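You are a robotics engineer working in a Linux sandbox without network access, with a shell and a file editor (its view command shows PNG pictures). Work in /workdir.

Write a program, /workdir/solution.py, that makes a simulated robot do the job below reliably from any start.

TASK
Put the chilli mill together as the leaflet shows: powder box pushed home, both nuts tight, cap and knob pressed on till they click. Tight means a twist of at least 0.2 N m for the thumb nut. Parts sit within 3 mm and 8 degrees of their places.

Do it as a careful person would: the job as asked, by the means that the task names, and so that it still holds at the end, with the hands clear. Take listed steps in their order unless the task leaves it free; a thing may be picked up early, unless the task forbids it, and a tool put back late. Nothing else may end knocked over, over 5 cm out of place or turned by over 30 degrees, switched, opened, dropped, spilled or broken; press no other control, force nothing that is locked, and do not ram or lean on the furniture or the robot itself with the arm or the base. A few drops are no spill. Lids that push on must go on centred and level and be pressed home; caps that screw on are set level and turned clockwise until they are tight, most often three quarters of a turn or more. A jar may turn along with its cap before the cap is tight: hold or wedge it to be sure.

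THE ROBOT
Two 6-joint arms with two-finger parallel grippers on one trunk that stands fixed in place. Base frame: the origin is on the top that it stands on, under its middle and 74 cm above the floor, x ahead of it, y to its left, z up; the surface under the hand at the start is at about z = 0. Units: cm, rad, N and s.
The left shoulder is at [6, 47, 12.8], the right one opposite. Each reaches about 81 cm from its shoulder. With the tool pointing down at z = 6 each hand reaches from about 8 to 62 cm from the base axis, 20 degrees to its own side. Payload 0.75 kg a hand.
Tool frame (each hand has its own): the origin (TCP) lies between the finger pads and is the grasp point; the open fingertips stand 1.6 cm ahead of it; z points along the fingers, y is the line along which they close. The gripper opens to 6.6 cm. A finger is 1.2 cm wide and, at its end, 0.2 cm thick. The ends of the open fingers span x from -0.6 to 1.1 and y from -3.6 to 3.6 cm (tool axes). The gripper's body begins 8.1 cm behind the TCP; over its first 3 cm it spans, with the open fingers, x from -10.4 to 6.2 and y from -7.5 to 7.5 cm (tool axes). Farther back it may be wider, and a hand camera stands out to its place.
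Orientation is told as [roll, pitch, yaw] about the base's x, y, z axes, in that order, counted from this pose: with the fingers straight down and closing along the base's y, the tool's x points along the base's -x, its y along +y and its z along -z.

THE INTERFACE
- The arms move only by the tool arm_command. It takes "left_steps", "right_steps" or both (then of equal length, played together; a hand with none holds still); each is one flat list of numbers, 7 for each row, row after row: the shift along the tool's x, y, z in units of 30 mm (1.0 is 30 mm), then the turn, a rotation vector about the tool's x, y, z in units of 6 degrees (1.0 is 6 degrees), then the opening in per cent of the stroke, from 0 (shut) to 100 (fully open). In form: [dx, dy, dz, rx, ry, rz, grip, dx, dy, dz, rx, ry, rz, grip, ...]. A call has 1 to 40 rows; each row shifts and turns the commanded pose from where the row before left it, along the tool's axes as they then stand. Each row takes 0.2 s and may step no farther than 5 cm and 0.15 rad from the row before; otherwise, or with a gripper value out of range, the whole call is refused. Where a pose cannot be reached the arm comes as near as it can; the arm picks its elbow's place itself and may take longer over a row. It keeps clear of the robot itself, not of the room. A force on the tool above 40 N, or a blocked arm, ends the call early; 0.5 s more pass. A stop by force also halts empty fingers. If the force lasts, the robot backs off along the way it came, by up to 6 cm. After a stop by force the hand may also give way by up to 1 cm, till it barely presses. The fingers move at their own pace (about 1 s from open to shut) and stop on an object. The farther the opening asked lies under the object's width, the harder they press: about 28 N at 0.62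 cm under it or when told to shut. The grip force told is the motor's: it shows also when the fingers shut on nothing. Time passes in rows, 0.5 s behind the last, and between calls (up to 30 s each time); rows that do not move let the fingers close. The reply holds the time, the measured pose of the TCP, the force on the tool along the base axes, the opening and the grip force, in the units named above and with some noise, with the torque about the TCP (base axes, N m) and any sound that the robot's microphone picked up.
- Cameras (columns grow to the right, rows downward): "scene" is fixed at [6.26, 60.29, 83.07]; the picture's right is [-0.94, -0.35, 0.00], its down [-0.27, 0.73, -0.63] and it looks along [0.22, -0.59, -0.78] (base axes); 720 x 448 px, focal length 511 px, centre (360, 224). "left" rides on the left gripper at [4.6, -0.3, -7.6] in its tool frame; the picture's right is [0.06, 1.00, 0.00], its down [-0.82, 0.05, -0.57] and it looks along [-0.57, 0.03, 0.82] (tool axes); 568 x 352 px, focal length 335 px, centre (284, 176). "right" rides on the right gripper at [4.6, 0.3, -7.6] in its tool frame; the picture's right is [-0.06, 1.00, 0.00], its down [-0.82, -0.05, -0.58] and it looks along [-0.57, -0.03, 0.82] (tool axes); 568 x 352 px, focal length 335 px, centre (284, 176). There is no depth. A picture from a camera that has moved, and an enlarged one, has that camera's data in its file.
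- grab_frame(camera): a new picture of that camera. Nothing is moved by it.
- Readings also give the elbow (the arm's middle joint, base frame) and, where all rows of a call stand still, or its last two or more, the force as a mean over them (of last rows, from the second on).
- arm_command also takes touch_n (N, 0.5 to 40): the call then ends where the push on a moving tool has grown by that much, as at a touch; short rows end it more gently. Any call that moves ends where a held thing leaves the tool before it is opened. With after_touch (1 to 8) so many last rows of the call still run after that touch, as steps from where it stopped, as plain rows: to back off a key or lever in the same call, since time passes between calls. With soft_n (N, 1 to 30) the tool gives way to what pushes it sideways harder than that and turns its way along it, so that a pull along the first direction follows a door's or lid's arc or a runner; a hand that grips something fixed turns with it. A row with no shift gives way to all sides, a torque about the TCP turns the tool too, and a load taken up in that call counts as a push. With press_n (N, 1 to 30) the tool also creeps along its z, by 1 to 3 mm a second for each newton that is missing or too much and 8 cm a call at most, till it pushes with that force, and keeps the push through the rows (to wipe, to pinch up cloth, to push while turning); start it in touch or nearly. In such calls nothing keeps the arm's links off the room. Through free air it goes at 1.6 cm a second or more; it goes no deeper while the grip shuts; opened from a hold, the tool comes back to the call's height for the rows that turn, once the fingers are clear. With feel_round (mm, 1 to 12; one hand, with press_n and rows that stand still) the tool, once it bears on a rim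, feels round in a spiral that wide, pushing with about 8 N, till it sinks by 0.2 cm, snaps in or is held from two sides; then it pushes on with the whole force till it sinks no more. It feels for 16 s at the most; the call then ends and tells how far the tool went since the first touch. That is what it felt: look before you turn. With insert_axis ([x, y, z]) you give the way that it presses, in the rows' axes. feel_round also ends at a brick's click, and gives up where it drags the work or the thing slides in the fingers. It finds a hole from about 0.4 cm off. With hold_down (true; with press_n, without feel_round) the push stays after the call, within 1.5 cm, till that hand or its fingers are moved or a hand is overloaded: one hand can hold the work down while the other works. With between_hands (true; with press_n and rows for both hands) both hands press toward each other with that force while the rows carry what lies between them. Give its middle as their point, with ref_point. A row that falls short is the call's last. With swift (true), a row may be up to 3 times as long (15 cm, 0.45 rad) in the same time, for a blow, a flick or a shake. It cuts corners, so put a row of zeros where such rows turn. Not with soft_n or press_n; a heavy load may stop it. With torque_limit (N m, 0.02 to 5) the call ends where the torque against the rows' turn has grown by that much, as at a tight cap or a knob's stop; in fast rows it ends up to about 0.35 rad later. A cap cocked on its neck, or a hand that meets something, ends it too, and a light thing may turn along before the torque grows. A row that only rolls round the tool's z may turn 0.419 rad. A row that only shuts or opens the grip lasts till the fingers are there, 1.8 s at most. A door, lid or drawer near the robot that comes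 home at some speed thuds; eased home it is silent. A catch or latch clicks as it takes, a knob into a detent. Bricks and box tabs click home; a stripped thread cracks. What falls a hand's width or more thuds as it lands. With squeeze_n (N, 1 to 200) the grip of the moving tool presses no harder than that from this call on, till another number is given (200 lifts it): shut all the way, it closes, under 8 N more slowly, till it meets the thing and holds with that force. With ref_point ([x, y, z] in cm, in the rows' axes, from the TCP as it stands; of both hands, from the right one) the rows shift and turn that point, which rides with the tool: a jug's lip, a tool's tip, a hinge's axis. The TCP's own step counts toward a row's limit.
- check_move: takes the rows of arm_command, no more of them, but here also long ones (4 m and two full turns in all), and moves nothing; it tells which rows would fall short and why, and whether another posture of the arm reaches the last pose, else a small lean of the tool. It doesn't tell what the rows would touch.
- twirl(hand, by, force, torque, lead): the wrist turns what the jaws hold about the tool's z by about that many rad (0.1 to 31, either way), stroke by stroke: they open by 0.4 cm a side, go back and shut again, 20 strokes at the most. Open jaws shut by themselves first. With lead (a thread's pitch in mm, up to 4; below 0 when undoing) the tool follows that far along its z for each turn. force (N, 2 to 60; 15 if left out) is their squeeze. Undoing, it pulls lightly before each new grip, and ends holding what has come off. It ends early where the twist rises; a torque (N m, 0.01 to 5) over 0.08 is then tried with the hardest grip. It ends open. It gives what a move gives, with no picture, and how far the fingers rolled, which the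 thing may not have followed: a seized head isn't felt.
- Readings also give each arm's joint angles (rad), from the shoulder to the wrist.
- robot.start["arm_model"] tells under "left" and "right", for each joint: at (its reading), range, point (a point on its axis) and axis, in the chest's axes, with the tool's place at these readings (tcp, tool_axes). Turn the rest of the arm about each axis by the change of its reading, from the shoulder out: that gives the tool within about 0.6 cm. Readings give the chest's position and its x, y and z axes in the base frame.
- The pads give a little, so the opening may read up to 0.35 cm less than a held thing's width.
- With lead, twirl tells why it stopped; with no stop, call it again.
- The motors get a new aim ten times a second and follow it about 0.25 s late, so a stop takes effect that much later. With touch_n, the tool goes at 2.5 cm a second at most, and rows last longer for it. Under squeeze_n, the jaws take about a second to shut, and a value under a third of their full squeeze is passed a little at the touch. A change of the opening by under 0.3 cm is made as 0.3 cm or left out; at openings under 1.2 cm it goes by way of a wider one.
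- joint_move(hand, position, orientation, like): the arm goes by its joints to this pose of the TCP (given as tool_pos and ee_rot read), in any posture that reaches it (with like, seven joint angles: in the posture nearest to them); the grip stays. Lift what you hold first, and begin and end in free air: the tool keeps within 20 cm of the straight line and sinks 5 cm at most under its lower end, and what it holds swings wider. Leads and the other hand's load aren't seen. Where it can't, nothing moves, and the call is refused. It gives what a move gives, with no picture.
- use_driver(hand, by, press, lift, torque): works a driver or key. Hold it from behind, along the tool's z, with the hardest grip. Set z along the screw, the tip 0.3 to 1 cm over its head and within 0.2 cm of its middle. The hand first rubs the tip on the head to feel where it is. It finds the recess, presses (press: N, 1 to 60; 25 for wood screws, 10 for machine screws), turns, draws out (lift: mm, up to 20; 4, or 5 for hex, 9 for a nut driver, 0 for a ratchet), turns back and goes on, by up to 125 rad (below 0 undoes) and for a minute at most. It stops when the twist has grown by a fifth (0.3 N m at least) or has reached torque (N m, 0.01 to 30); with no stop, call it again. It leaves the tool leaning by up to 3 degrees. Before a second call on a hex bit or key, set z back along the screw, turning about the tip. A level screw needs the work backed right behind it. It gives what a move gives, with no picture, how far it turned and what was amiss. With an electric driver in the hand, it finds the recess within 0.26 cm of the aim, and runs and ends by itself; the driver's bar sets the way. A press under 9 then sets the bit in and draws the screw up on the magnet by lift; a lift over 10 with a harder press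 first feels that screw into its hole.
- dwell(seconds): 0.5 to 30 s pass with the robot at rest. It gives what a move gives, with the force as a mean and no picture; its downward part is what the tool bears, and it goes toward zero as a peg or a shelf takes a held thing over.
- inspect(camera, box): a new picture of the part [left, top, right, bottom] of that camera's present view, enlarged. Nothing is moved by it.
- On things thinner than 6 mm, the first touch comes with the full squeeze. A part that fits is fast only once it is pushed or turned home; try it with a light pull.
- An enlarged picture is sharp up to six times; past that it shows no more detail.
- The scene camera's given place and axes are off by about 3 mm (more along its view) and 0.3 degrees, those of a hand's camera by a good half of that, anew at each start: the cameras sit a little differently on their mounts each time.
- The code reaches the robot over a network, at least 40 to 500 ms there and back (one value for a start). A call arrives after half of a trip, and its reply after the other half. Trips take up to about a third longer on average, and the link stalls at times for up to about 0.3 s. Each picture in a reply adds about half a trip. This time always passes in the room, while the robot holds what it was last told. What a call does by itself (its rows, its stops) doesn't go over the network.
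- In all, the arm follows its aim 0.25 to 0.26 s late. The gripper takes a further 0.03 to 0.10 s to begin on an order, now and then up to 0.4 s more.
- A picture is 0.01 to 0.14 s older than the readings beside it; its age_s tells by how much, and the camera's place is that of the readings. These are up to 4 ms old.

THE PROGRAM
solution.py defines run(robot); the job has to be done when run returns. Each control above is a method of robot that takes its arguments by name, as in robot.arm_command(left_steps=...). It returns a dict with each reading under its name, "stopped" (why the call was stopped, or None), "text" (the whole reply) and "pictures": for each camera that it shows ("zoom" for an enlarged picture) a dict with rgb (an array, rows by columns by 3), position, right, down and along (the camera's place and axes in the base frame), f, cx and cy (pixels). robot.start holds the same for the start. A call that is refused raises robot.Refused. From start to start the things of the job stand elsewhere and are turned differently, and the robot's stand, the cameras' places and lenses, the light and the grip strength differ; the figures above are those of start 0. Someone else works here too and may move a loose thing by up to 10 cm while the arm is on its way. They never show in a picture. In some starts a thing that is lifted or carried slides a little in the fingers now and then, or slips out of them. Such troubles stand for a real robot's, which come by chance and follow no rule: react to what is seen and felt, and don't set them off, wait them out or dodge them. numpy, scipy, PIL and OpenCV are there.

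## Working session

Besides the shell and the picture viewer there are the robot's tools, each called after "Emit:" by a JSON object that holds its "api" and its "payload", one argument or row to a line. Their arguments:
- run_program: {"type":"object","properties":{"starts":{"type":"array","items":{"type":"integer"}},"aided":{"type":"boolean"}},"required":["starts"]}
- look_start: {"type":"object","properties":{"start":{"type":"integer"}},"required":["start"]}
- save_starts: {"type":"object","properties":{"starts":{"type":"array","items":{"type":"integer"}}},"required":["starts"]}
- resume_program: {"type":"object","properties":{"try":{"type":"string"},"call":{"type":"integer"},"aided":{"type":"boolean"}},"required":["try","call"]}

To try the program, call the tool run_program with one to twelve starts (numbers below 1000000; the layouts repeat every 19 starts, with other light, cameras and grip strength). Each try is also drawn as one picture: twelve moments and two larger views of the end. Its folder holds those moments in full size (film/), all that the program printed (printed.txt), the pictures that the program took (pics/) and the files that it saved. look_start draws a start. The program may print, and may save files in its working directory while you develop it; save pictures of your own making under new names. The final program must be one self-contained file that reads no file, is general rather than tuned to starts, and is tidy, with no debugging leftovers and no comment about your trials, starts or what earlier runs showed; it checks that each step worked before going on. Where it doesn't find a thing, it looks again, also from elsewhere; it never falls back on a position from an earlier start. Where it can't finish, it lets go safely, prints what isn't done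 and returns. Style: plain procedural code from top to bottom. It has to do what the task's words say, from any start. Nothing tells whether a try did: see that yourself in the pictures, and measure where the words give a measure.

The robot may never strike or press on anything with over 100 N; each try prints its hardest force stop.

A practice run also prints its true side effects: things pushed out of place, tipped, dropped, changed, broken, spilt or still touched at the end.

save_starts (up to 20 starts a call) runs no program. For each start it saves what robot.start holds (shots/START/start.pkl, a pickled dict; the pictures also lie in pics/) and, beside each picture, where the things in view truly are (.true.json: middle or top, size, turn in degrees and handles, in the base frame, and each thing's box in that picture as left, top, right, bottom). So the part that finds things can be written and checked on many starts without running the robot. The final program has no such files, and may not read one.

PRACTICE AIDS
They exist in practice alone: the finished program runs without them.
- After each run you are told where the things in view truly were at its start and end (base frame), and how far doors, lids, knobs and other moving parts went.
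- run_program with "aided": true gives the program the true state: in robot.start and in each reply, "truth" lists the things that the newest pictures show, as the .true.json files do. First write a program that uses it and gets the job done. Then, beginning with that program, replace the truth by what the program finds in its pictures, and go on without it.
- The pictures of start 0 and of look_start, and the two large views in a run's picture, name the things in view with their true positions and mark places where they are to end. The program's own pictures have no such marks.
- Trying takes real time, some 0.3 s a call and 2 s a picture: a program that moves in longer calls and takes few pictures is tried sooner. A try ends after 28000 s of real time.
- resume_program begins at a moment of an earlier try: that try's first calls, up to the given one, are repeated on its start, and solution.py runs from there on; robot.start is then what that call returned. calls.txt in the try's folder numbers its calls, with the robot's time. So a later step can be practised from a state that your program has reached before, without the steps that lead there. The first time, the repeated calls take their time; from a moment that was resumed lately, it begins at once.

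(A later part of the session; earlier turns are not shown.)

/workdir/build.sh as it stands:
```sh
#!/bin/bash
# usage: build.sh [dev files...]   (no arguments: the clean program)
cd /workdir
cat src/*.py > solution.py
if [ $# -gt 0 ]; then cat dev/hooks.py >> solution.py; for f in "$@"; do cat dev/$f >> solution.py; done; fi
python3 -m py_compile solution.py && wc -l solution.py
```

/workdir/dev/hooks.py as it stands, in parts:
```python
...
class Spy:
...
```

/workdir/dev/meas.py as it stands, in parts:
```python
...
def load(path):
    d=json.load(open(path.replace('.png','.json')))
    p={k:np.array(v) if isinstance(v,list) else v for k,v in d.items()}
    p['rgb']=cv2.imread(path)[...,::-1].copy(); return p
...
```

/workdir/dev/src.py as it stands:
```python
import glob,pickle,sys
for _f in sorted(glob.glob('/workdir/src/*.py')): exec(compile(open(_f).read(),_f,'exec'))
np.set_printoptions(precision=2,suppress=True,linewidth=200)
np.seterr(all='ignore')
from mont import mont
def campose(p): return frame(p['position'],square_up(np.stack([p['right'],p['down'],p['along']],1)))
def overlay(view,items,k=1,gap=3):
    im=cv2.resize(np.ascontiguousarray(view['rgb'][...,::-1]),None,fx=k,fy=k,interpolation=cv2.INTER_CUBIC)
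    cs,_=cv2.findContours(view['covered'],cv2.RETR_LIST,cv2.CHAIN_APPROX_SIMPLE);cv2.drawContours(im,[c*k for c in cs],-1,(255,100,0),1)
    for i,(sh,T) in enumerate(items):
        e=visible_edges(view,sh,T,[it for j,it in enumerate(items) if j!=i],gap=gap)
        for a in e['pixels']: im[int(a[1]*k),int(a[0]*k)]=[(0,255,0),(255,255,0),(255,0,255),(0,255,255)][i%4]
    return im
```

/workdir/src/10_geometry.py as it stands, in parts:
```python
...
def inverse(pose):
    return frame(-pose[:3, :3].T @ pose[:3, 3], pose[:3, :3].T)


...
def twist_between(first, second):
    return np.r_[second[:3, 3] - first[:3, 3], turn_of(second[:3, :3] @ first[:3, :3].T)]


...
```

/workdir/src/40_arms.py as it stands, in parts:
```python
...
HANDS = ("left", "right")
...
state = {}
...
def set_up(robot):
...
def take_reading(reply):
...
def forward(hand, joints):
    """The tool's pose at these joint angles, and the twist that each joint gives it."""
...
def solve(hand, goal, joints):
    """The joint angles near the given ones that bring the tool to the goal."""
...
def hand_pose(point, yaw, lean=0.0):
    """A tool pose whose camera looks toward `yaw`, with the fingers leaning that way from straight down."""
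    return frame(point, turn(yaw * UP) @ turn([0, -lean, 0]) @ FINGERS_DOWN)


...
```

View /workdir/start0/pics/000_scene.png

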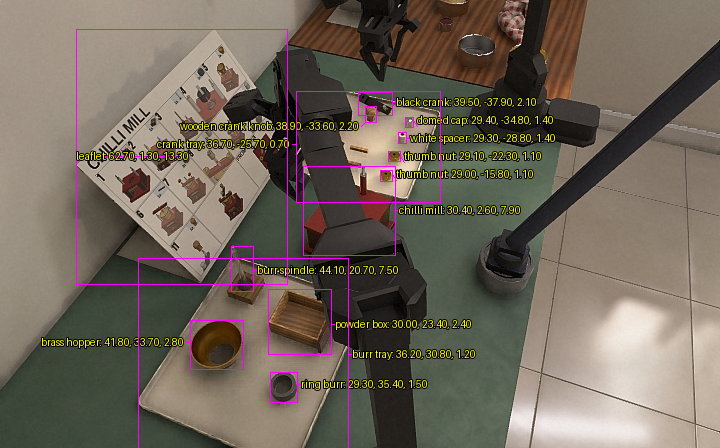

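```bash
cd /workdir && ls pics runs runs/008_start18 shots/0 shots/0/pics && cat runs/008_start18/log.txt | cut -c1-220 | tail -60; python3 -c "
import json
for i in range(19):
    import glob
    T={}
    for f in glob.glob('shots/%d/pics/*.true.json'%i):
        d=json.load(open(f))
        d=d if isinstance(d,list) else d.get('things',d)
        for t in d: T[t['name']]=t
    print(i,[(n,T[n]['centre'][:2],T[n]['yaw']) for n in ('chilli mill','burr tray','crank tray') if n in T])
"
```

```text
pics:
a.png
sc0.png
sc12.png
sc18.png
sc6.png

runs:
002_start16
003_start7
004_start13
004_start15
004_start7
004_start9
005_start7
006_start10
007_start18
008_start18

runs/008_start18:
calls.txt
film
film.png
log.txt
o003.jpg
o005.jpg
o007.jpg
o041.jpg
o045.jpg
pics
printed.txt
solution.py

shots/0:
pics
start.pkl

shots/0/pics:
000_left.json
000_left.png
000_left.true.json
000_right.json
000_right.png
000_right.true.json
000_scene.json
000_scene.png
000_scene.true.json
   3    4.7  left 0.75 144 [-1.53 -1.22 -0.09] [-2.28  1.49  4.44] (25.06 2.19 0.00 y160.1 t0.0) ([25.5, 2.0, 7.9], 158.0, 0, [0.0, 15.7]) [ -1.   0.   1. -36.  27. -47.]
   5    8.6  left 0.75 163 [0.16 0.14 0.03] [-0.15  0.22  0.25] (25.16 2.23 0.00 y159.5 t0.0) ([25.5, 2.0, 7.9], 158.0, 0, [0.0, 15.7]) [  0.  -1.   2. -37.  29. -57.]
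   7   11.7  left 0.74 171 [0.02 0.03 0.08] [-0.08  0.02  0.09] (25.19 2.22 0.00 y159.6 t0.0) ([25.5, 2.0, 7.9], 158.0, 0, [0.0, 15.7]) [  1.   0.   3. -38.  27. -55.]
   8   15.0 0 0 [ 0.22 -0.22 -0.26] [-4.  3. -1.] [-5.  9. -5.  5. -6. -5.] [  7. -24.   6.  -2.  -5.   4.] [5.4, -11.4, 4.5] [0.23, 0.05, -0.05]
   9   16.0 0 1 [ 0.13  0.09 -0.44] [11. -0. 10.] [-1.  6.  6. -5. -2.  8.] [  3. -21.  -0.   1.   7.  -5.] [5.8, -11.7, 2.9] [-0.18, -0.01, 0.01]
  10   16.9 0 2 [-0.01  0.21 -0.4 ] [15.  6.  7.] [-2.  5.  6. -1.  6.  5.] [  4. -20. -11.   5.  -1.  -9.] [0.0, 0.9, -4.9] [-0.16, -0.15, 0.0]
  11   17.9 0 3 [-0.01 -0.02 -0.32] [3. 4. 1.] [-1.  4.  5.  3. -4. -0.] [  3. -19. -10.   1.  -1.  -3.] [2.4, -3.5, -1.5] [0.13, 0.04, -0.03]
  12   18.9 1 0 [ 0.18  0.32 -0.13] [ 6.  2. 10.] [-6. -3.  9. -1.  0.  3.] [  8.  18. -15.  -3.   5.   0.] [-5.5, 10.1, -5.3] [-0.17, -0.16, -0.01]
  13   19.8 1 1 [ 0.04  0.22 -0.11] [4. 4. 5.] [-4. -3.  8.  2.  0.  1.] [  6.  18. -13.   2.   5.  -4.] [-2.2, 6.1, -1.3] [0.07, -0.04, 0.02]
  14   20.9 1 2 [ 0.06  0.17 -0.09] [8. 5. 5.] [-3.  2. -0.  1.  7.  2.] [ 5. 13. -5. -5. -2. -5.] [-4.9, 10.5, -5.0] [-0.15, -0.01, 0.0]
  15   21.8 1 3 [ 0.09  0.16 -0.06] [ 6. -1.  3.] [-2. -0.  2. -3.  3.  1.] [  4. -15.  -8.  -1.  -8.  -4.] [0.7, -1.2, -1.4] [0.21, 0.08, -0.01]
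  16   22.8 2 0 [ 0.15 -0.03 -0.47] [6. 3. 5.] [-3.  8.  3.  0. -5.  2.] [  5. -23.   2.   4.  -0.  -6.] [5.4, -10.9, 3.6] [0.22, 0.03, -0.05]
  17   23.8 2 1 [ 0.09  0.07 -0.44] [12.  6.  3.] [-3.  9.  2.  0.  2.  0.] [  5. -24.  -8.   4.   3.  -4.] [1.0, -2.2, -3.8] [-0.18, -0.14, 0.02]
  18   24.7 2 2 [ 0.07  0.01 -0.34] [7. 6. 3.] [-3.  7.  1.  2.  1.  0.] [  5. -22.  -6.   2.  -6.  -4.] [-0.3, 1.9, -4.3] [0.06, 0.0, 0.01]
  19   25.7 2 3 [ 0.17 -0.03 -0.29] [5. 0. 3.] [-2.  7. -1. -2. -1.  0.] [  4. -22.  -5.  -2.  -4.  -4.] [3.0, -5.4, -0.5] [0.19, 0.13, 0.01]
  20   26.6 3 0 [-0.07  0.15 -0.02] [6. 3. 5.] [-0. -1.  2.  0.  6.  5.] [-2. 16. -7.  4. -1. -9.] [-5.6, 11.4, -4.5] [-0.12, -0.14, 0.02]
  21   27.6 3 1 [-0.02  0.01 -0.08] [3. 4. 5.] [-1.  2. -1.  2.  3.  4.] [-1. 13. -5.  2. -8. -8.] [-5.1, 8.5, -3.1] [0.16, 0.14, 0.0]
  22   28.6 3 2 [ 0.15 -0.02 -0.05] [ 1. -2.  5.] [-2.  3. -3. -2. -0.  3.] [  0. -18.  -3.  -2.  -5.  -6.] [-0.1, -0.3, -2.6] [0.06, 0.1, 0.0]
  23   29.5 3 3 [ 0.16 -0.1  -0.17] [-5. -1.  5.] [-3.  2.  2.  1. -9.  2.] [  5. -17.   3.   3.   4.  -5.] [5.5, -9.4, 3.1] [-0.01, -0.06, 0.02]
  24   30.5 4 0 [ 0.2  0.  -0.4] [5. 2. 4.] [-4.  7.  3. -0. -4. -0.] [  6. -22.   3.  -4.  -1.   4.] [4.3, -12.2, 3.6] [0.18, 0.1, -0.05]
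  25   31.4 4 1 [ 0.15  0.05 -0.4 ] [8. 3. 4.] [-4.  7.  3. -0. -1.  1.] [  6. -22.  -9.  -4.   6.   3.] [2.1, -4.1, -1.9] [-0.19, -0.03, 0.0]
  26   32.4 4 2 [ 0.16  0.05 -0.36] [8. 3. 4.] [-4.  7.  2. -0. -0.  0.] [  6. -22.  -7.  -4.   5.   3.] [0.9, -3.1, -3.9] [-0.18, -0.04, 0.03]
  27   33.4 4 3 [ 0.16  0.05 -0.33] [6. 4. 4.] [-4.  6.  3.  1. -1. -0.] [  6. -21.  -8.  -5.   6.   4.] [1.4, -3.2, -2.1] [-0.19, -0.07, 0.01]
  28   34.3 5 0 [-0.06  0.24 -0.33] [10.  1.  5.] [ 0. -2. 14. -3. -3.  5.] [ -2. -19. -20.  -1.   8.  -8.] [1.2, -2.2, -3.0] [0.0, 0.08, 0.02]
  29   35.3 5 1 [-0.03  0.21 -0.1 ] [4. 3. 5.] [-2. -4.  9.  1.  0.  3.] [ -0.  19. -14.   3.   5.  -6.] [-2.1, 6.2, -1.1] [0.11, 0.02, 0.05]
  30   36.3 5 2 [-0.01  0.17 -0.18] [6. 4. 5.] [-2. -0.  7.  1.  1.  3.] [  4.  15. -12.  -5.   4.  -6.] [-4.8, 9.5, -4.3] [-0.2, -0.08, -0.03]
  31   37.2 5 3 [ 0.11  0.13 -0.19] [7. 0. 5.] [-2.  2.  3. -3.  1.  3.] [ 4. 13. -9. -1. -6. -6.] [-4.5, 7.5, -2.3] [0.23, 0.05, 0.0]
  32   38.2 6 0 [ 0.19 -0.12 -0.23] [ 0. -1.  5.] [-2.  7. -2. -1. -5.  2.] [  4. -22.  -7.   5.  -0.   1.] [1.1, -2.1, -1.6] [0.12, -0.03, -0.04]
  33   39.1 6 1 [ 0.04  0.13 -0.44] [9. 6. 5.] [-3.  4.  8.  2. -2.  2.] [  5. -19.  -3.   2.   7.  -5.] [4.6, -12.3, 1.8] [0.09, 0.0, 0.0]
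  34   40.1 6 2 [-0.    0.2  -0.45] [9. 6. 5.] [-3.  1. 13.  2. -4.  2.] [  5. -16. -19.  -6.   9.  -5.] [1.1, 0.2, -4.9] [-0.17, -0.01, -0.01]
  35   41.1 6 3 [ 0.01  0.19 -0.41] [7. 5. 5.] [-3.  0. 13.  2. -5.  2.] [  5. -15. -19.  -6.  10.  -5.] [0.7, -1.8, -3.7] [-0.14, -0.04, -0.01]
  36   42.0 7 0 [ 0.13  0.19 -0.52] [12.  8.  5.] [-6.  6.  8.  2. -0. -1.] [  4. -21. -14.  -6.   5.  -3.] [-0.2, -0.1, -4.5] [-0.2, -0.09, 0.02]
  37   43.0 7 1 [ 0.17  0.21 -0.38] [12.  3.  5.] [-4.  5.  6. -3.  2.  1.] [  6. -20. -11.  -1.   3.  -4.] [2.2, -3.8, -1.2] [0.1, 0.09, -0.05]
  38   43.9 7 2 [ 0.08  0.12 -0.3 ] [8. 4. 5.] [-3.  4.  4.  0.  1.  2.] [  5. -19. -10.   4.  -6.  -5.] [-0.8, 1.7, -2.9] [0.16, -0.01, 0.0]
  39   44.9 7 3 [ 0.08  0.09 -0.23] [6. 3. 5.] [-3.  3.  4.  0. -0.  2.] [  5. -18.  -9.   4.  -5.  -6.] [-1.4, 1.6, -3.9] [0.12, -0.02, -0.01]
  41   47.3  left 0.69 119 [-0.06  0.18 -0.06] [0.06 0.13 0.11] (25.21 2.25 0.00 y159.4 t0.0) ([25.5, 2.0, 7.9], 158.0, 0, [0.0, 15.7]) [  1.  -1.   3. -38.  26. -61.]
  44   52.3 w 1.27
  45   52.3 gripped left 0.74 55 [ 0.08  0.19 -0.02] [ 0.16 -0.32  0.24] (25.22 2.27 0.00 y159.1 t0.0) ([25.5, 2.0, 7.9], 158.0, 0, [0.0, 15.7]) [  0.  -0.   2. -37.  28. -66.]
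  46   54.5 0.5 (19.78 3.98 11.21 y-53.2 t0.6) [0.43, 2.73, -13.64] [-0.14, 0.01, -0.05] 1.27
  47   54.5 ([25.4, 2.2, 7.9], 157.0, 0, [0.0, 15.7])
  48   56.4 1 (19.82 4.11 11.46 y-54.4 t1.1) [-0.63, 7.18, -18.32] [-0.34, -0.09, 0.05] 1.27
  49   56.4 ([25.4, 2.3, 7.9], 156.0, 0, [0.0, 15.8])
  50   58.3 2 (19.86 4.07 12.14 y-51.9 t1.4) [-0.89, 8.14, -19.08] [-0.34, -0.09, -0.01] 1.27
  51   58.3 ([25.5, 2.3, 7.9], 156.0, 1, [0.0, 15.9])
  52   60.3 3 (19.84 4.07 12.76 y-48.7 t1.8) [-0.11, 4.83, -19.72] [-0.34, -0.09, 0.02] 1.27
  53   60.3 ([25.4, 2.3, 7.9], 156.0, 1, [0.0, 15.9])
  55   61.8 ([25.3, 2.3, 7.9], 157.0, 0, [0.0, 15.7])
  56   61.8    ! arm_command {} stopped in row 4 (left hand): the held thing left the tool; the commanded pose is now the measured one ['stopped in row 4 (left hand): the held thing left the tool; the commanded pose is n
0 [('chilli mill', [30.4, 2.6], 81.0), ('burr tray', [36.2, 30.8], -91.0), ('crank tray', [36.7, -25.7], -89.0)]
1 [('chilli mill', [29.8, 2.1], -174.0), ('burr tray', [30.8, 32.7], -89.0), ('crank tray', [31.8, -27.0], -89.0)]
2 [('chilli mill', [36.9, -2.2], 131.0), ('burr tray', [35.7, 28.1], -87.0), ('crank tray', [36.6, -33.1], -89.0)]
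3 [('chilli mill', [31.1, 2.4], -57.0), ('burr tray', [32.2, 32.4], -90.0), ('crank tray', [31.5, -26.0], -90.0)]
4 [('chilli mill', [36.8, -1.7], -114.0), ('burr tray', [35.5, 27.2], -88.0), ('crank tray', [36.7, -29.4], -92.0)]
5 [('chilli mill', [28.2, 2.1], 156.0), ('burr tray', [30.9, 30.6], -92.0), ('crank tray', [31.5, -26.0], -90.0)]
6 [('chilli mill', [29.6, 10.3], -1.0), ('burr tray', [36.2, 37.4], -89.0), ('crank tray', [36.9, -19.7], -89.0)]
7 [('chilli mill', [36.8, -6.8], -92.0), ('burr tray', [37.2, 19.8], -90.0), ('crank tray', [36.5, -36.0], -90.0)]
8 [('chilli mill', [30.7, 3.5], -98.0), ('burr tray', [32.3, 31.8], -90.0), ('crank tray', [32.0, -25.5], -90.0)]
9 [('chilli mill', [31.2, 2.5], -7.0), ('burr tray', [30.8, 31.1], -91.0), ('crank tray', [31.3, -27.9], -92.0)]
10 [('chilli mill', [31.2, 9.5], -27.0), ('burr tray', [30.8, 37.4], -94.0), ('crank tray', [31.5, -21.0], -90.0)]
11 [('chilli mill', [26.5, -4.8], -58.0), ('burr tray', [30.9, 22.8], -89.0), ('crank tray', [31.5, -36.0], -90.0)]
12 [('chilli mill', [33.4, 5.9], 138.0), ('burr tray', [36.5, 33.0], -90.0), ('crank tray', [36.5, -27.6], -92.0)]
13 [('chilli mill', [37.4, 8.2], 79.0), ('burr tray', [31.5, 35.0], -93.0), ('crank tray', [31.4, -20.1], -87.0)]
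14 [('chilli mill', [37.4, 4.2], -102.0), ('burr tray', [31.7, 32.6], -92.0), ('crank tray', [31.5, -26.0], -90.0)]
15 [('chilli mill', [38.7, -2.6], 141.0), ('burr tray', [36.2, 28.0], -91.0), ('crank tray', [36.5, -31.0], -90.0)]
16 [('chilli mill', [34.6, -2.8], 13.0), ('burr tray', [35.4, 28.3], -88.0), ('crank tray', [36.2, -29.6], -89.0)]
17 [('chilli mill', [36.5, -6.9], -146.0), ('burr tray', [36.8, 23.4], -90.0), ('crank tray', [36.5, -35.5], -88.0)]
18 [('chilli mill', [25.5, 2.0], 158.0), ('burr tray', [31.8, 31.0], -88.0), ('crank tray', [31.6, -27.6], -89.0)]
```

```bash
cd /workdir && cat runs/006_start10/solution.py | tail -50; cat dev/an2.py; cat runs/008_start18/printed.txt | tail -20
```

```text
JOINTS=[0,1,3,4,5,6]
def rotv(v): return Rot.from_rotvec(v).as_matrix()
def make_chain(start,h):
    m=start['arm_model'][h]
    off=np.array(start['chest position'])
    U,_,V=np.linalg.svd(np.array(m['tool_axes']).T)
    ax=np.array(m['axis'])[JOINTS]
    return dict(at=np.array(m['at'])[JOINTS],point=np.array(m['point'])[JOINTS]+off,axis=ax/np.linalg.norm(ax,axis=1)[:,None],tcp=np.array(m['tcp'])+off,R=U@V,range=np.array(m['range'])[JOINTS])
def fk(ch,q,jac=False):
    R=np.eye(3);t=np.zeros(3);A=[];P=[]
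    for a,p,d in zip(ch['axis'],ch['point'],q-ch['at']):
        A.append(R@a);P.append(R@p+t)
        Rj=rotv(a*d)
        t=t+R@(p-Rj@p);R=R@Rj
    p=R@ch['tcp']+t
    if jac:
        A=np.array(A)
        return p,R@ch['R'],np.vstack([np.cross(A,p-np.array(P)).T,A.T])
    return p,R@ch['R']
def ik(ch,p,R,q):
    q=np.array(q,float)
    for i in range(40):
        p1,R1,J=fk(ch,q,True)
        e=np.r_[p-p1,Rot.from_matrix(R@R1.T).as_rotvec()]
        if np.abs(e).max()<1e-6: break
        d=np.linalg.lstsq(J,e,rcond=None)[0]
        q+=d*min(1,0.3/np.abs(d).max())
    return q
def run(robot):
    r=robot.start
    ch={h:make_chain(r,h) for h in ('left','right')}
    log=[];cmd={}
    def jm(h,p,o):
        r=robot.joint_move(hand=h,position=p,orientation=o); cmd[h]=(np.array(p,float),rpy(o)); return r
    r=jm('right',[25,-18,10],[0,0,0])
    r=jm('left',[26,8,21],[0,0,0])
    q0={h:ik(ch[h],*cmd[h],np.array(r[h+'_joint angles'])[JOINTS]) for h in ch}
    seq=[0]+list(range(1,9))+list(range(7,-9,-1))+list(range(-7,1))+[8,-8,4,-4,2,-2,0,0]
    for i,k in enumerate(seq):
        a={};qc={}
        for h in ch:
            qc[h]=q0[h]+k*0.005*np.array([1,-1,1,2,2,2])
            p,R=fk(ch[h],qc[h])
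            a[h+'_steps']=rows(*cmd[h],p,R,100,step=4.9,ang=0.149);cmd[h]=(p,R)
        n=max(len(v) for v in a.values())
        for v in a.values(): v+=[0,0,0,0,0,0,100]*((n-len(v))//7)
        r=robot.arm_command(**a)
        pic=robot.grab_frame(camera='left')['pictures']['left']
        log.append((k,qc,r,pic))
    pickle.dump((robot.start,log),open('log.pkl','wb'))
from src import *
import lib0,time
def mask(view,tool,width):
    for s in (-1,1):
        w=s*width/2
        P=[(1.2,w-s*.2,1.6),(-0.3,w-s*.2,1.5),(-1.7,w-s*.2,-5),(-1.7,w+s*9,-5),(-0.2,w+s*9,0.6)]
        cv2.fillPoly(view['covered'],[project(view,carry(tool,P)).round().astype(np.int32)],1)
out=[];ims=[]
for run,c,yaw in (('007_start18',[25.5,2,0],158),('006_start10',[31.2,9.5,0],-27)):
    st,log=pickle.load(open(f'/workdir/runs/{run}/log.pkl','rb'))
    if run[2]=='6': log=[('left','mill',None,l[2],l[3]) for l in log]
    G=frame(c,yaw=np.radians(yaw));E=np.eye(4);res=[]
    for h,tag,cmd,r,p in log:
        if tag!='mill': continue
        v=make_view(p,campose(p));tool=frame(*lib0.pose(r,h));mask(v,tool,r[h+'_width'])
        L=lever(G[:3,3]-tool[:3,3]);t=time.time()
        f=fit([v],MILL,G,L@spread(.5,.05)@L.T)
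        true=G@inverse(f['pose'])@tool
        tw=twist_between(tool,true);q=np.array(r[h+'_joint angles'])[lib0.JOINTS]
        ch=lib0.make_chain(st,h);q=lib0.ik(ch,tool[:3,3],tool[:3,:3],q);dq=lib0.ik(ch,true[:3,3],true[:3,:3],q)-q
        print(h[0],'%.2f %3d'%(f['share'],f['count']),tw[:3],np.degrees(tw[3:]),(dq*1000).round(),q if run[2]=='7' else '', '%.2f'%(time.time()-t))
        res.append((h,q,tool,true,f['share']));ims.append(overlay(v,[(MILL,f['pose'])]))
    out.append((st['arm_model'],res))
pickle.dump(out,open('/workdir/dev/an2.pkl','wb'))
mont(ims[:24:2],'/workdir/pics/a.png',3)
Traceback (most recent call last):
  File "solution.py", line 843, in run
    r=follow(h,poses,rest=2);note(np.degrees(a),show(tool(h)),r['left_mean force'],r['left_moment']);robot.grab_frame(camera='scene');note(truth('chilli mill'))
                                                              ~^^^^^^^^^^^^^^^^^^^
KeyError: 'left_mean force'
```

```bash
cd /workdir && cat > dev/t2.py <<'EOF'
def send(aims,paths,rest=0):
    a={}
    for h in paths:
        rows=[];here=forward(h,aims[h])[0]
        for q in paths[h]:
            there=forward(h,q)[0];t=twist_between(np.eye(4),inverse(here)@there);rows+=[*(t[:3]/3),*(np.degrees(t[3:])/6),100];here=there
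        aims[h]=paths[h][-1]
        a[h+'_steps']=[float(x) for x in rows]+[0,0,0,0,0,0,100]*rest
    return take_reading(state['robot'].arm_command(**a))
def run(robot):
    robot=Spy(robot);set_up(robot);log=[];aims={}
    for h,p in (('left',(21,5,22)),('right',(21,-22,16))):
        r=take_reading(robot.joint_move(hand=h,position=list(p),orientation=[0,0,0]))
        aims[h]=solve(h,hand_pose(p,0),state['arms'][h]['joints'])
    def step(tag,d,n=1,rest=0):
        r=send(aims,{h:[aims[h]+np.array(d)*(i+1)/n for i in range(n)] for h in HANDS},rest)
        log.append((tag,{h:(aims[h].copy(),state['arms'][h]['joints'].copy(),forward(h,aims[h])[1].T@np.r_[np.array(r[h+'_force'])/100,r[h+'_moment']],r[h+'_joint angles']) for h in HANDS},r['clock']))
    s=np.array([1,-1,1,1,1,1.])/1000
    step('pre',s*50,3)
    for i in range(24): step('up1',s)
    for i in range(3): step('still',s*0,1,2)
    for i in range(30): step('down2',-2*s)
    for k in range(4):
        step('far',s*70,2);step('far',-s*70,2)
    for k in range(4):
        step('slow',s*70,8);step('slow',-s*70,8)
    rng=np.random.default_rng(0)
    for i in range(10): step('up4',s*4)
    step('up4',s*40,4)
    for j in range(6):
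        for i in range(5): step('one%d'%j,s*3*np.eye(6)[j])
    pickle.dump((robot.start,log),open('log.pkl','wb'))
EOF
./build.sh t2.py
```

```text
842 solution.py
```

Emit:
{"api": "run_program", "payload": {
  "starts": [18]
}}

```text
start 18: the program ran to its end; ended at 130 s after 117 calls; force stops 0; side effects: none; picture: runs/009_start18/film.png
truly, at the start (base frame, cm): chilli mill middle [25.5, 2.0, 7.9], turned 158.0 degrees; powder box middle [25.9, 23.3, 2.4], turned -88.0 degrees; burr spindle middle [40.0, 21.2, 7.5], turned -88.0 degrees; ring burr middle [24.6, 35.3, 1.5], turned -88.0 degrees; brass hopper middle [37.2, 34.1, 2.8], turned -88.0 degrees; red bridge bar middle [39.9, -22.4, 1.6], turned -89.0 degrees; white spacer middle [24.1, -30.8, 1.4], turned -89.0 degrees; black crank middle [40.0, -43.2, 2.8], turned -136.0 degrees; thumb nut middle [23.8, -17.8, 1.1], turned -89.0 degrees; thumb nut middle [24.0, -24.3, 1.1], turned -89.0 degrees; domed cap middle [24.3, -36.8, 1.4], turned -89.0 degrees; wooden crank knob middle [33.7, -35.6, 2.2], turned -89.0 degrees; leaflet middle [58.5, 0.1, 13.3], turned -89.0 degrees; crank tray middle [31.6, -27.6, 0.7], turned -89.0 degrees; burr tray middle [31.8, 31.0, 1.2], turned -88.0 degrees
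truly, at the end (base frame, cm): chilli mill middle [25.5, 2.0, 7.9], turned 158.0 degrees; burr spindle middle [40.0, 21.2, 7.5], turned -88.0 degrees; brass hopper middle [37.2, 34.1, 2.8], turned -88.0 degrees; red bridge bar middle [39.9, -22.4, 1.6], turned -89.0 degrees; white spacer middle [24.1, -30.8, 1.4], turned -89.0 degrees; black crank middle [40.0, -43.2, 2.8], turned -136.0 degrees; thumb nut middle [23.8, -17.8, 1.1], turned -89.0 degrees; thumb nut middle [24.0, -24.3, 1.1], turned -89.0 degrees; domed cap middle [24.3, -36.8, 1.4], turned -89.0 degrees; wooden crank knob middle [33.7, -35.6, 2.2], turned -89.0 degrees; crank tray middle [31.6, -27.6, 0.7], turned -89.0 degrees; burr tray middle [31.8, 31.0, 1.2], turned -88.0 degrees
```

```bash
cd /workdir && cat > dev/an4.py <<'EOF'
import pickle,numpy as np,sys
np.set_printoptions(precision=1,suppress=True,linewidth=200,floatmode='fixed')
st,log=pickle.load(open('/workdir/runs/009_start18/log.pkl','rb'))
h='left';q0=log[0][1][h][1];last=q0
for i,(tag,d,c) in enumerate(log):
    a,q,t,raw=d[h]
    if tag=='up1' and i>16 or tag=='down2' and i%2: last=q;continue
    print('%-6s'%tag,' '.join('%6.1f'%x for x in (q-q0)*1000),'| lag',' '.join('%6.1f'%x for x in (a-q)*1000),'| t',' '.join('%5.2f'%x for x in t))
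    last=q
EOF
python3 dev/an4.py
```

```text
pre       0.0    0.0    0.0    0.0    0.0    0.0 | lag    2.3  -39.8    1.0    4.8    3.9    3.9 | t -0.29 -0.40 -3.33 -0.11 -2.63  0.00
up1       2.1   -2.5    4.8    1.1    0.2   -2.0 | lag    1.2  -38.3   -2.8    4.6    4.7    6.9 | t -0.06 -0.23 -3.29  0.02 -2.60 -0.01
up1       3.3   -2.3    4.3    0.7    2.4   -0.9 | lag    1.0  -39.5   -1.3    6.1    3.5    6.7 | t -0.46  0.27 -2.47 -0.24 -2.33  0.00
up1       4.2   -3.5    5.5    0.8    2.4    0.1 | lag    1.1  -39.3   -1.5    7.0    4.4    6.8 | t  0.21  0.30 -2.35  0.11 -2.20 -0.01
up1       5.0   -4.3    6.3    0.8    2.4    0.9 | lag    1.3  -39.5   -1.3    8.0    5.5    6.9 | t -0.32 -0.04 -2.64 -0.12 -2.23 -0.03
up1       5.5   -7.1    7.3    9.4    2.0    9.0 | lag    1.8  -37.7   -1.2    0.4    6.9   -0.1 | t -0.14 -0.34 -3.39 -0.02 -2.65  0.00
up1       5.4   -7.5    8.3    9.3    8.6    8.8 | lag    2.9  -38.3   -1.3    1.5    1.2    1.1 | t  0.31  0.69 -1.21  0.09 -1.55 -0.01
up1       5.3   -9.4   10.3    9.9    6.6    8.7 | lag    4.0  -37.4   -2.3    1.9    4.3    2.1 | t -0.35  0.16 -1.86 -0.17 -1.75 -0.01
up1       7.0   -7.9    7.8    9.5    9.4   10.4 | lag    3.3  -39.9    1.2    3.3    2.5    1.5 | t -0.06 -0.34 -3.15  0.04 -2.44 -0.04
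up1       8.6   -9.4    9.1    9.6    9.6   12.0 | lag    2.7  -39.4    1.0    4.2    3.3    0.8 | t -0.23 -0.08 -3.08 -0.09 -2.51  0.01
up1      10.0   -9.7    9.9    9.8    9.0   13.4 | lag    2.3  -40.1    1.2    5.0    4.8    0.5 | t -0.52 -0.01 -2.93 -0.17 -2.40 -0.02
up1       9.9  -12.8   13.6   14.6    9.7   13.5 | lag    3.4  -38.0   -1.6    1.2    5.2    1.3 | t -0.17 -0.38 -3.42 -0.04 -2.51  0.01
up1      11.7  -14.8   16.8   14.2   10.5   15.2 | lag    2.6  -37.0   -3.7    2.6    5.4    0.7 | t -0.41  0.11 -3.19 -0.14 -2.55 -0.04
up1      12.8  -16.3   19.3   15.0   14.6   18.2 | lag    2.5  -36.5   -5.3    2.8    2.3   -1.3 | t  0.13  0.97 -0.39  0.03 -1.00  0.00
up1      13.0  -16.4   18.7   15.0   15.2   18.4 | lag    3.3  -37.4   -3.7    3.7    2.7   -0.6 | t -0.09  1.01 -0.43 -0.09 -1.10 -0.02
up1      14.5  -17.4   19.0   18.7   14.8   20.2 | lag    2.8  -37.4   -3.0    1.1    4.1   -1.4 | t -0.24 -0.16 -3.01 -0.09 -2.25 -0.00
up1      14.9  -18.0   19.5   18.7   14.8   20.6 | lag    3.4  -37.9   -2.4    2.1    5.0   -0.7 | t  0.17  0.12 -2.25  0.08 -1.94 -0.01
still    23.0  -26.7   26.8   26.2   24.2   25.2 | lag    3.3  -37.1   -1.7    2.6    3.7    2.7 | t -0.63  0.04 -3.14 -0.21 -2.52  0.02
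still    23.1  -27.5   27.6   26.2   24.1   25.3 | lag    3.2  -36.3   -2.6    2.5    3.7    2.6 | t -0.28 -0.12 -2.59 -0.04 -2.00 -0.00
still    23.6  -28.9   30.7   26.3   22.4   25.6 | lag    2.7  -34.9   -5.6    2.5    5.4    2.2 | t -0.21  0.10 -2.63 -0.06 -2.14 -0.03
down2    23.7  -29.7   31.5   26.3   22.4   25.7 | lag    0.6  -32.1   -8.5    0.5    3.5    0.1 | t  0.11  0.34 -1.34  0.05 -1.29  0.02
down2    16.7  -31.2   31.5   26.3   22.3   20.8 | lag    3.7  -26.6  -12.5   -3.5   -0.4    1.0 | t  0.43  1.29  1.50  0.10  0.51  0.06
down2    14.1  -32.7   30.7   23.1   17.5   20.4 | lag    2.2  -21.1  -15.7   -4.3    0.4   -2.5 | t  0.14  0.99  1.87  0.08  0.96 -0.00
down2    11.3  -31.7   21.0   18.7   19.0   18.0 | lag    1.0  -18.1   -9.9   -3.9   -5.2   -4.1 | t  0.39  1.38  2.46  0.16  1.23  0.03
down2     7.4  -31.9   19.5   13.7   11.4   12.0 | lag    0.9  -13.9  -12.5   -2.9   -1.5   -2.2 | t -0.14  0.57  1.23 -0.04  0.86  0.02
down2     0.8  -33.3   13.7   15.1    9.1    6.1 | lag    3.5   -8.6  -10.7   -8.3   -3.2   -0.3 | t -0.06  0.52  2.11 -0.01  1.56  0.06
down2    -3.7  -32.0   11.1   12.3    4.8   -0.5 | lag    4.0   -5.8  -12.1   -9.5   -3.0    2.4 | t  0.32  0.40  2.06  0.18  1.57  0.04
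down2    -5.7  -28.3    7.0    0.3    2.9   -3.4 | lag    2.0   -5.5  -11.9   -1.5   -5.0    1.2 | t  0.36  0.84  3.36  0.03  2.29  0.03
down2    -6.7  -23.6    1.7   -2.1   -2.5   -4.5 | lag   -1.0   -6.2  -10.7   -3.1   -3.6   -1.7 | t -0.21  1.06  3.43 -0.09  2.25  0.03
down2   -13.5  -21.7    0.0   -3.9   -8.1  -11.4 | lag    1.8   -4.1  -13.0   -5.3   -2.0    1.3 | t  0.36  0.74  3.18  0.17  2.30  0.01
down2   -17.1  -11.6  -13.4  -10.7   -6.9  -13.4 | lag    1.4  -10.3   -3.6   -2.5   -7.2   -0.8 | t  0.33  1.05  3.47  0.13  2.27  0.03
down2   -20.1  -12.3  -12.2  -12.5  -15.1  -16.5 | lag    0.5   -5.5   -8.7   -4.7   -3.1   -1.7 | t  0.77 -0.12  1.42  0.43  1.38  0.02
down2   -25.1   -7.3  -17.4  -18.1  -14.4  -21.9 | lag    1.4   -6.5   -7.6   -3.1   -7.7   -0.3 | t  0.29  0.54  2.55  0.17  1.92  0.00
down2   -27.1   -6.3  -17.4  -23.3  -22.3  -24.2 | lag   -0.6   -3.5  -11.5   -1.9   -3.9   -2.0 | t  0.26  0.76  2.71  0.16  1.96  0.05
down2   -30.8    1.0  -26.5  -23.8  -29.0  -29.8 | lag   -0.9   -6.8   -6.5   -5.4   -1.2   -0.3 | t  0.60 -0.00  1.06  0.33  1.01  0.04
far      28.2  -35.6   28.4   37.8   36.4   29.7 | lag    8.1  -38.2    6.7    1.0    1.5    8.2 | t -0.57 -0.07 -3.12 -0.20 -2.58 -0.02
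far     -36.3   -7.0  -16.6  -27.2  -27.6  -35.6 | lag    2.6    3.2  -18.4   -4.0   -4.5    3.5 | t  0.41  0.49  3.07  0.26  2.40 -0.01
far      29.7  -31.6   30.0   34.9   33.9   30.4 | lag    6.6  -42.2    5.0    3.9    3.9    7.5 | t -0.53 -0.32 -3.23 -0.23 -2.50 -0.07
far     -31.6   -2.4  -17.5  -24.9  -25.3  -31.9 | lag   -2.1   -1.4  -17.4   -6.3   -6.9   -0.2 | t -0.07  0.51  3.30  0.01  2.60  0.01
far      34.3  -27.1   24.5   35.2   35.5   35.0 | lag    2.1  -46.7   10.5    3.6    2.3    2.9 | t -0.57 -0.10 -3.23 -0.22 -2.64 -0.02
far     -28.6    0.7  -21.6  -27.6  -28.5  -30.1 | lag   -5.1   -4.5  -13.4   -3.6   -3.6   -2.1 | t  0.09  0.90  3.11  0.11  2.21 -0.01
far      32.4  -32.8   33.5   33.5   25.9   31.9 | lag    4.0  -41.0    1.5    5.3   12.0    6.0 | t -0.20 -0.24 -3.10 -0.04 -2.45 -0.01
far     -33.4   -3.7  -17.7  -24.2  -28.8  -32.6 | lag   -0.3   -0.1  -17.2   -7.0   -3.3    0.4 | t -0.45  1.36  3.63 -0.20  2.39 -0.01
slow     31.5  -36.1   39.7   36.0   25.7   32.9 | lag    4.8  -37.7   -4.6    2.8   12.2    4.9 | t -0.36  0.34 -2.71 -0.13 -2.51 -0.03
slow    -33.5    3.1  -27.6  -28.0  -24.0  -30.9 | lag   -0.2   -7.0   -7.4   -3.2   -8.1   -1.3 | t  0.14  0.56  2.62  0.08  2.03 -0.03
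slow     31.1  -35.9   39.5   33.8   25.2   31.4 | lag    5.2  -37.9   -4.5    4.9   12.7    6.5 | t -0.45 -0.10 -3.11 -0.18 -2.53  0.02
slow    -33.5    1.4  -22.7  -26.2  -26.5  -34.8 | lag   -0.2   -5.3  -12.3   -5.0   -5.6    2.7 | t  0.47  1.21  3.38  0.28  2.28  0.04
slow     31.7  -34.2   37.3   35.6   27.2   32.0 | lag    4.7  -39.6   -2.2    3.2   10.7    5.8 | t -0.51  0.11 -3.23 -0.15 -2.77  0.00
slow    -29.8   -2.7  -16.3  -30.8  -33.5  -31.5 | lag   -3.9   -1.1  -18.6   -0.4    1.4   -0.7 | t  0.52  1.16  3.32  0.24  2.25  0.00
slow     33.0  -34.2   38.4   38.2   25.4   35.5 | lag    3.3  -39.6   -3.4    0.6   12.5    2.4 | t -0.92 -0.18 -3.25 -0.41 -2.62  0.02
slow    -29.8   -1.4  -19.1  -27.7  -28.8  -31.2 | lag   -3.9   -2.4  -15.8   -3.5   -3.3   -0.9 | t  0.25  1.22  3.76  0.15  2.57 -0.02
up4     -30.9    0.1  -21.7  -25.2  -29.0  -33.1 | lag    1.2   -7.9   -9.3   -2.0    0.8    5.0 | t  0.03  0.22  2.01 -0.04  1.63  0.03
up4     -28.1    0.9  -22.6  -26.7  -30.5  -30.5 | lag    2.4  -12.7   -4.4    3.5    6.4    6.3 | t -0.50 -1.59 -2.51 -0.25 -1.01  0.01
up4     -24.5    1.2  -22.2  -21.2  -25.3  -26.5 | lag    2.8  -17.0   -0.8    2.0    5.2    6.3 | t -0.39 -0.67 -1.39 -0.20 -0.93 -0.04
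up4     -19.0    0.8  -18.2  -18.7  -19.8  -21.0 | lag    1.3  -20.6   -0.7    3.5    3.6    4.9 | t -0.33 -0.61 -1.17 -0.21 -0.75 -0.01
up4     -14.6    0.2  -15.3  -17.5  -18.8  -16.6 | lag    0.9  -24.0    0.3    6.3    6.7    4.5 | t -0.34 -0.56 -2.60 -0.17 -1.98  0.00
up4     -12.2    1.7  -17.8   -9.4  -10.1  -13.7 | lag    2.5  -29.5    6.8    2.2    2.0    5.5 | t  0.01 -0.75 -2.41 -0.01 -1.66  0.01
up4      -8.7    1.7   -7.5   -6.2  -10.1  -10.6 | lag    3.0  -33.5    0.6    3.0    5.9    6.4 | t  0.32 -0.29 -2.90  0.17 -2.27 -0.02
up4      -6.1    0.2   -2.2   -0.5   -8.1   -7.9 | lag    4.4  -36.0   -0.8    1.3    8.0    7.7 | t -0.36 -0.06 -3.22 -0.15 -2.72 -0.01
up4      -4.4   -1.0    3.5    6.3   -0.2   -4.2 | lag    6.7  -38.8   -2.4   -1.5    4.1    8.0 | t -0.41  0.61 -1.49 -0.24 -1.73  0.01
up4       2.6   -4.8    9.1    7.5    2.2    0.7 | lag    3.8  -39.0   -4.0    1.3    5.7    7.2 | t -0.00 -0.06 -3.43  0.03 -2.72 -0.03
up4      43.2  -43.3   43.8   46.5   39.6   43.3 | lag    3.1  -40.5    1.2    2.3    8.3    4.6 | t -0.22 -0.18 -3.23 -0.02 -2.54 -0.01
one0     45.5  -43.9   44.7   48.0   42.5   45.6 | lag    3.8  -39.9    0.3    0.8    5.4    2.3 | t -0.44  0.21 -2.42 -0.20 -2.18 -0.02
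one0     47.6  -44.4   45.7   48.3   41.8   47.6 | lag    4.7  -39.5   -0.7    0.5    6.1    0.2 | t -0.28  0.40 -1.87 -0.14 -1.89 -0.02
one0     53.4  -45.5   46.9   47.4   45.5   48.3 | lag    1.9  -38.3   -1.9    1.4    2.4   -0.4 | t -0.24  0.61 -1.30 -0.04 -1.55  0.01
one0     56.2  -45.8   47.4   47.2   45.4   47.1 | lag    2.1  -38.0   -2.4    1.6    2.4    0.8 | t -0.38  0.87 -1.47 -0.15 -1.84 -0.00
one0     56.4  -46.9   50.0   50.6   46.0   45.3 | lag    4.9  -37.0   -4.9   -1.8    1.8    2.5 | t -0.60  0.03 -3.25 -0.16 -2.41  0.04
one1     56.9  -47.2   50.6   50.4   46.0   43.8 | lag    4.4  -39.6   -5.5   -1.6    1.9    4.0 | t  0.27  0.68 -1.61  0.16 -1.77  0.03
one1     58.3  -53.9   50.2   48.9   44.0   46.9 | lag    3.0  -35.9   -5.2   -0.1    3.9    0.9 | t -0.78 -0.14 -3.30 -0.29 -2.32  0.00
one1     57.6  -54.0   50.5   50.8   44.4   46.3 | lag    3.7  -38.8   -5.4   -2.0    3.5    1.5 | t -0.18  0.33 -2.09 -0.10 -1.86 -0.01
one1     57.7  -54.7   50.9   50.8   44.7   46.5 | lag    3.6  -41.1   -5.9   -2.0    3.2    1.4 | t -0.26  1.06 -0.90 -0.20 -1.49 -0.00
one1     58.2  -59.4   51.6   49.2   46.3   45.3 | lag    3.1  -39.4   -6.6   -0.5    1.5    2.6 | t  0.15  0.36 -2.10  0.09 -1.81  0.01
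one2     58.9  -67.8   60.7   49.1   38.3   46.1 | lag    2.4  -31.0  -12.6   -0.3    9.5    1.7 | t -0.31 -0.43 -3.22 -0.01 -2.09  0.01
one2     58.4  -68.4   61.2   50.0   42.8   45.6 | lag    2.9  -30.5  -10.1   -1.2    5.1    2.3 | t -0.05  1.07 -0.17 -0.04 -0.92  0.01
one2     58.4  -68.7   61.3   50.0   43.0   45.6 | lag    2.9  -30.1   -7.3   -1.2    4.9    2.3 | t -0.14 -0.02 -1.92  0.05 -1.46 -0.01
one2     58.5  -69.1   61.6   50.0   43.1   45.8 | lag    2.8  -29.7   -4.5   -1.2    4.7    2.1 | t -0.42 -0.09 -2.06 -0.15 -1.60 -0.00
one2     58.7  -69.6   62.2   50.1   42.9   45.9 | lag    2.6  -29.3   -2.2   -1.3    4.9    1.9 | t -0.05 -0.22 -2.53  0.13 -1.71 -0.02
one3     59.5  -69.5   62.9   49.9   43.1   46.6 | lag    1.8  -29.3   -2.8    1.9    4.7    1.3 | t -0.77 -0.10 -2.45 -0.26 -1.81 -0.02
one3     60.1  -69.8   62.9   54.1   46.8   45.4 | lag    1.3  -29.0   -2.8    0.7    1.1    2.4 | t  0.21  0.25 -0.30  0.05 -0.52  0.03
one3     60.1  -69.8   62.5   54.1   47.1   45.5 | lag    1.3  -29.0   -2.5    3.7    0.8    2.4 | t -0.31  0.37 -0.92 -0.17 -0.97 -0.00
one3     60.2  -70.6   63.3   54.1   47.1   45.6 | lag    1.1  -28.2   -3.2    6.7    0.8    2.3 | t  0.17  1.12  0.29 -0.06 -0.62 -0.01
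one3     59.7  -70.7   65.1   63.6   44.8   45.7 | lag    1.6  -28.1   -5.0    0.2    3.0    2.1 | t -0.31 -0.67 -2.97 -0.04 -1.70 -0.01
one4     59.9  -71.2   65.7   63.6   44.6   45.9 | lag    1.4  -27.7   -5.6    0.2    6.2    2.0 | t -0.08 -0.04 -1.82  0.12 -1.46  0.00
one4     60.7  -71.2   67.9   62.9   45.3   46.3 | lag    0.6  -27.6   -7.9    0.9    8.6    1.6 | t -0.49 -0.48 -3.04 -0.09 -1.94 -0.03
one4     60.1  -70.7   68.8   64.3   46.3   45.6 | lag    1.2  -28.2   -8.8   -0.5   10.5    2.2 | t -0.12 -0.41 -2.81  0.13 -1.86 -0.04
one4     60.0  -72.9   71.7   64.1   58.0   45.1 | lag    1.3  -25.9  -11.7   -0.4    1.8    2.8 | t -0.27  0.73  1.28 -0.25  0.43  0.03
one4     60.0  -72.5   70.5   64.2   58.9   45.2 | lag    1.3  -26.3  -10.5   -0.4    4.0    2.6 | t -0.07  0.83 -0.21 -0.02 -0.61 -0.02
one5     60.5  -72.7   70.3   63.3   58.9   45.7 | lag    0.8  -26.2  -10.3    0.5    4.0    5.2 | t -0.05  0.54 -0.11  0.01 -0.38  0.04
one5     60.5  -72.6   69.9   63.3   59.3   45.7 | lag    0.8  -26.2   -9.9    0.5    3.6    8.1 | t -0.24  0.14 -1.37  0.00 -1.01  0.00
one5     59.9  -73.5   70.9   64.2   58.5   52.2 | lag    1.4  -25.3  -10.8   -0.4    4.4    4.6 | t -0.26  0.03 -0.93 -0.11 -0.69 -0.02
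one5     60.5  -73.0   69.4   64.3   59.4   52.9 | lag    0.8  -25.9   -9.3   -0.5    3.5    6.9 | t -0.16  0.29 -0.80 -0.03 -0.75 -0.03
one5     60.3  -73.2   69.4   64.7   59.3   55.8 | lag    1.0  -25.6   -9.3   -0.9    3.6    7.1 | t -0.51 -0.32 -2.19 -0.11 -1.37 -0.03
```

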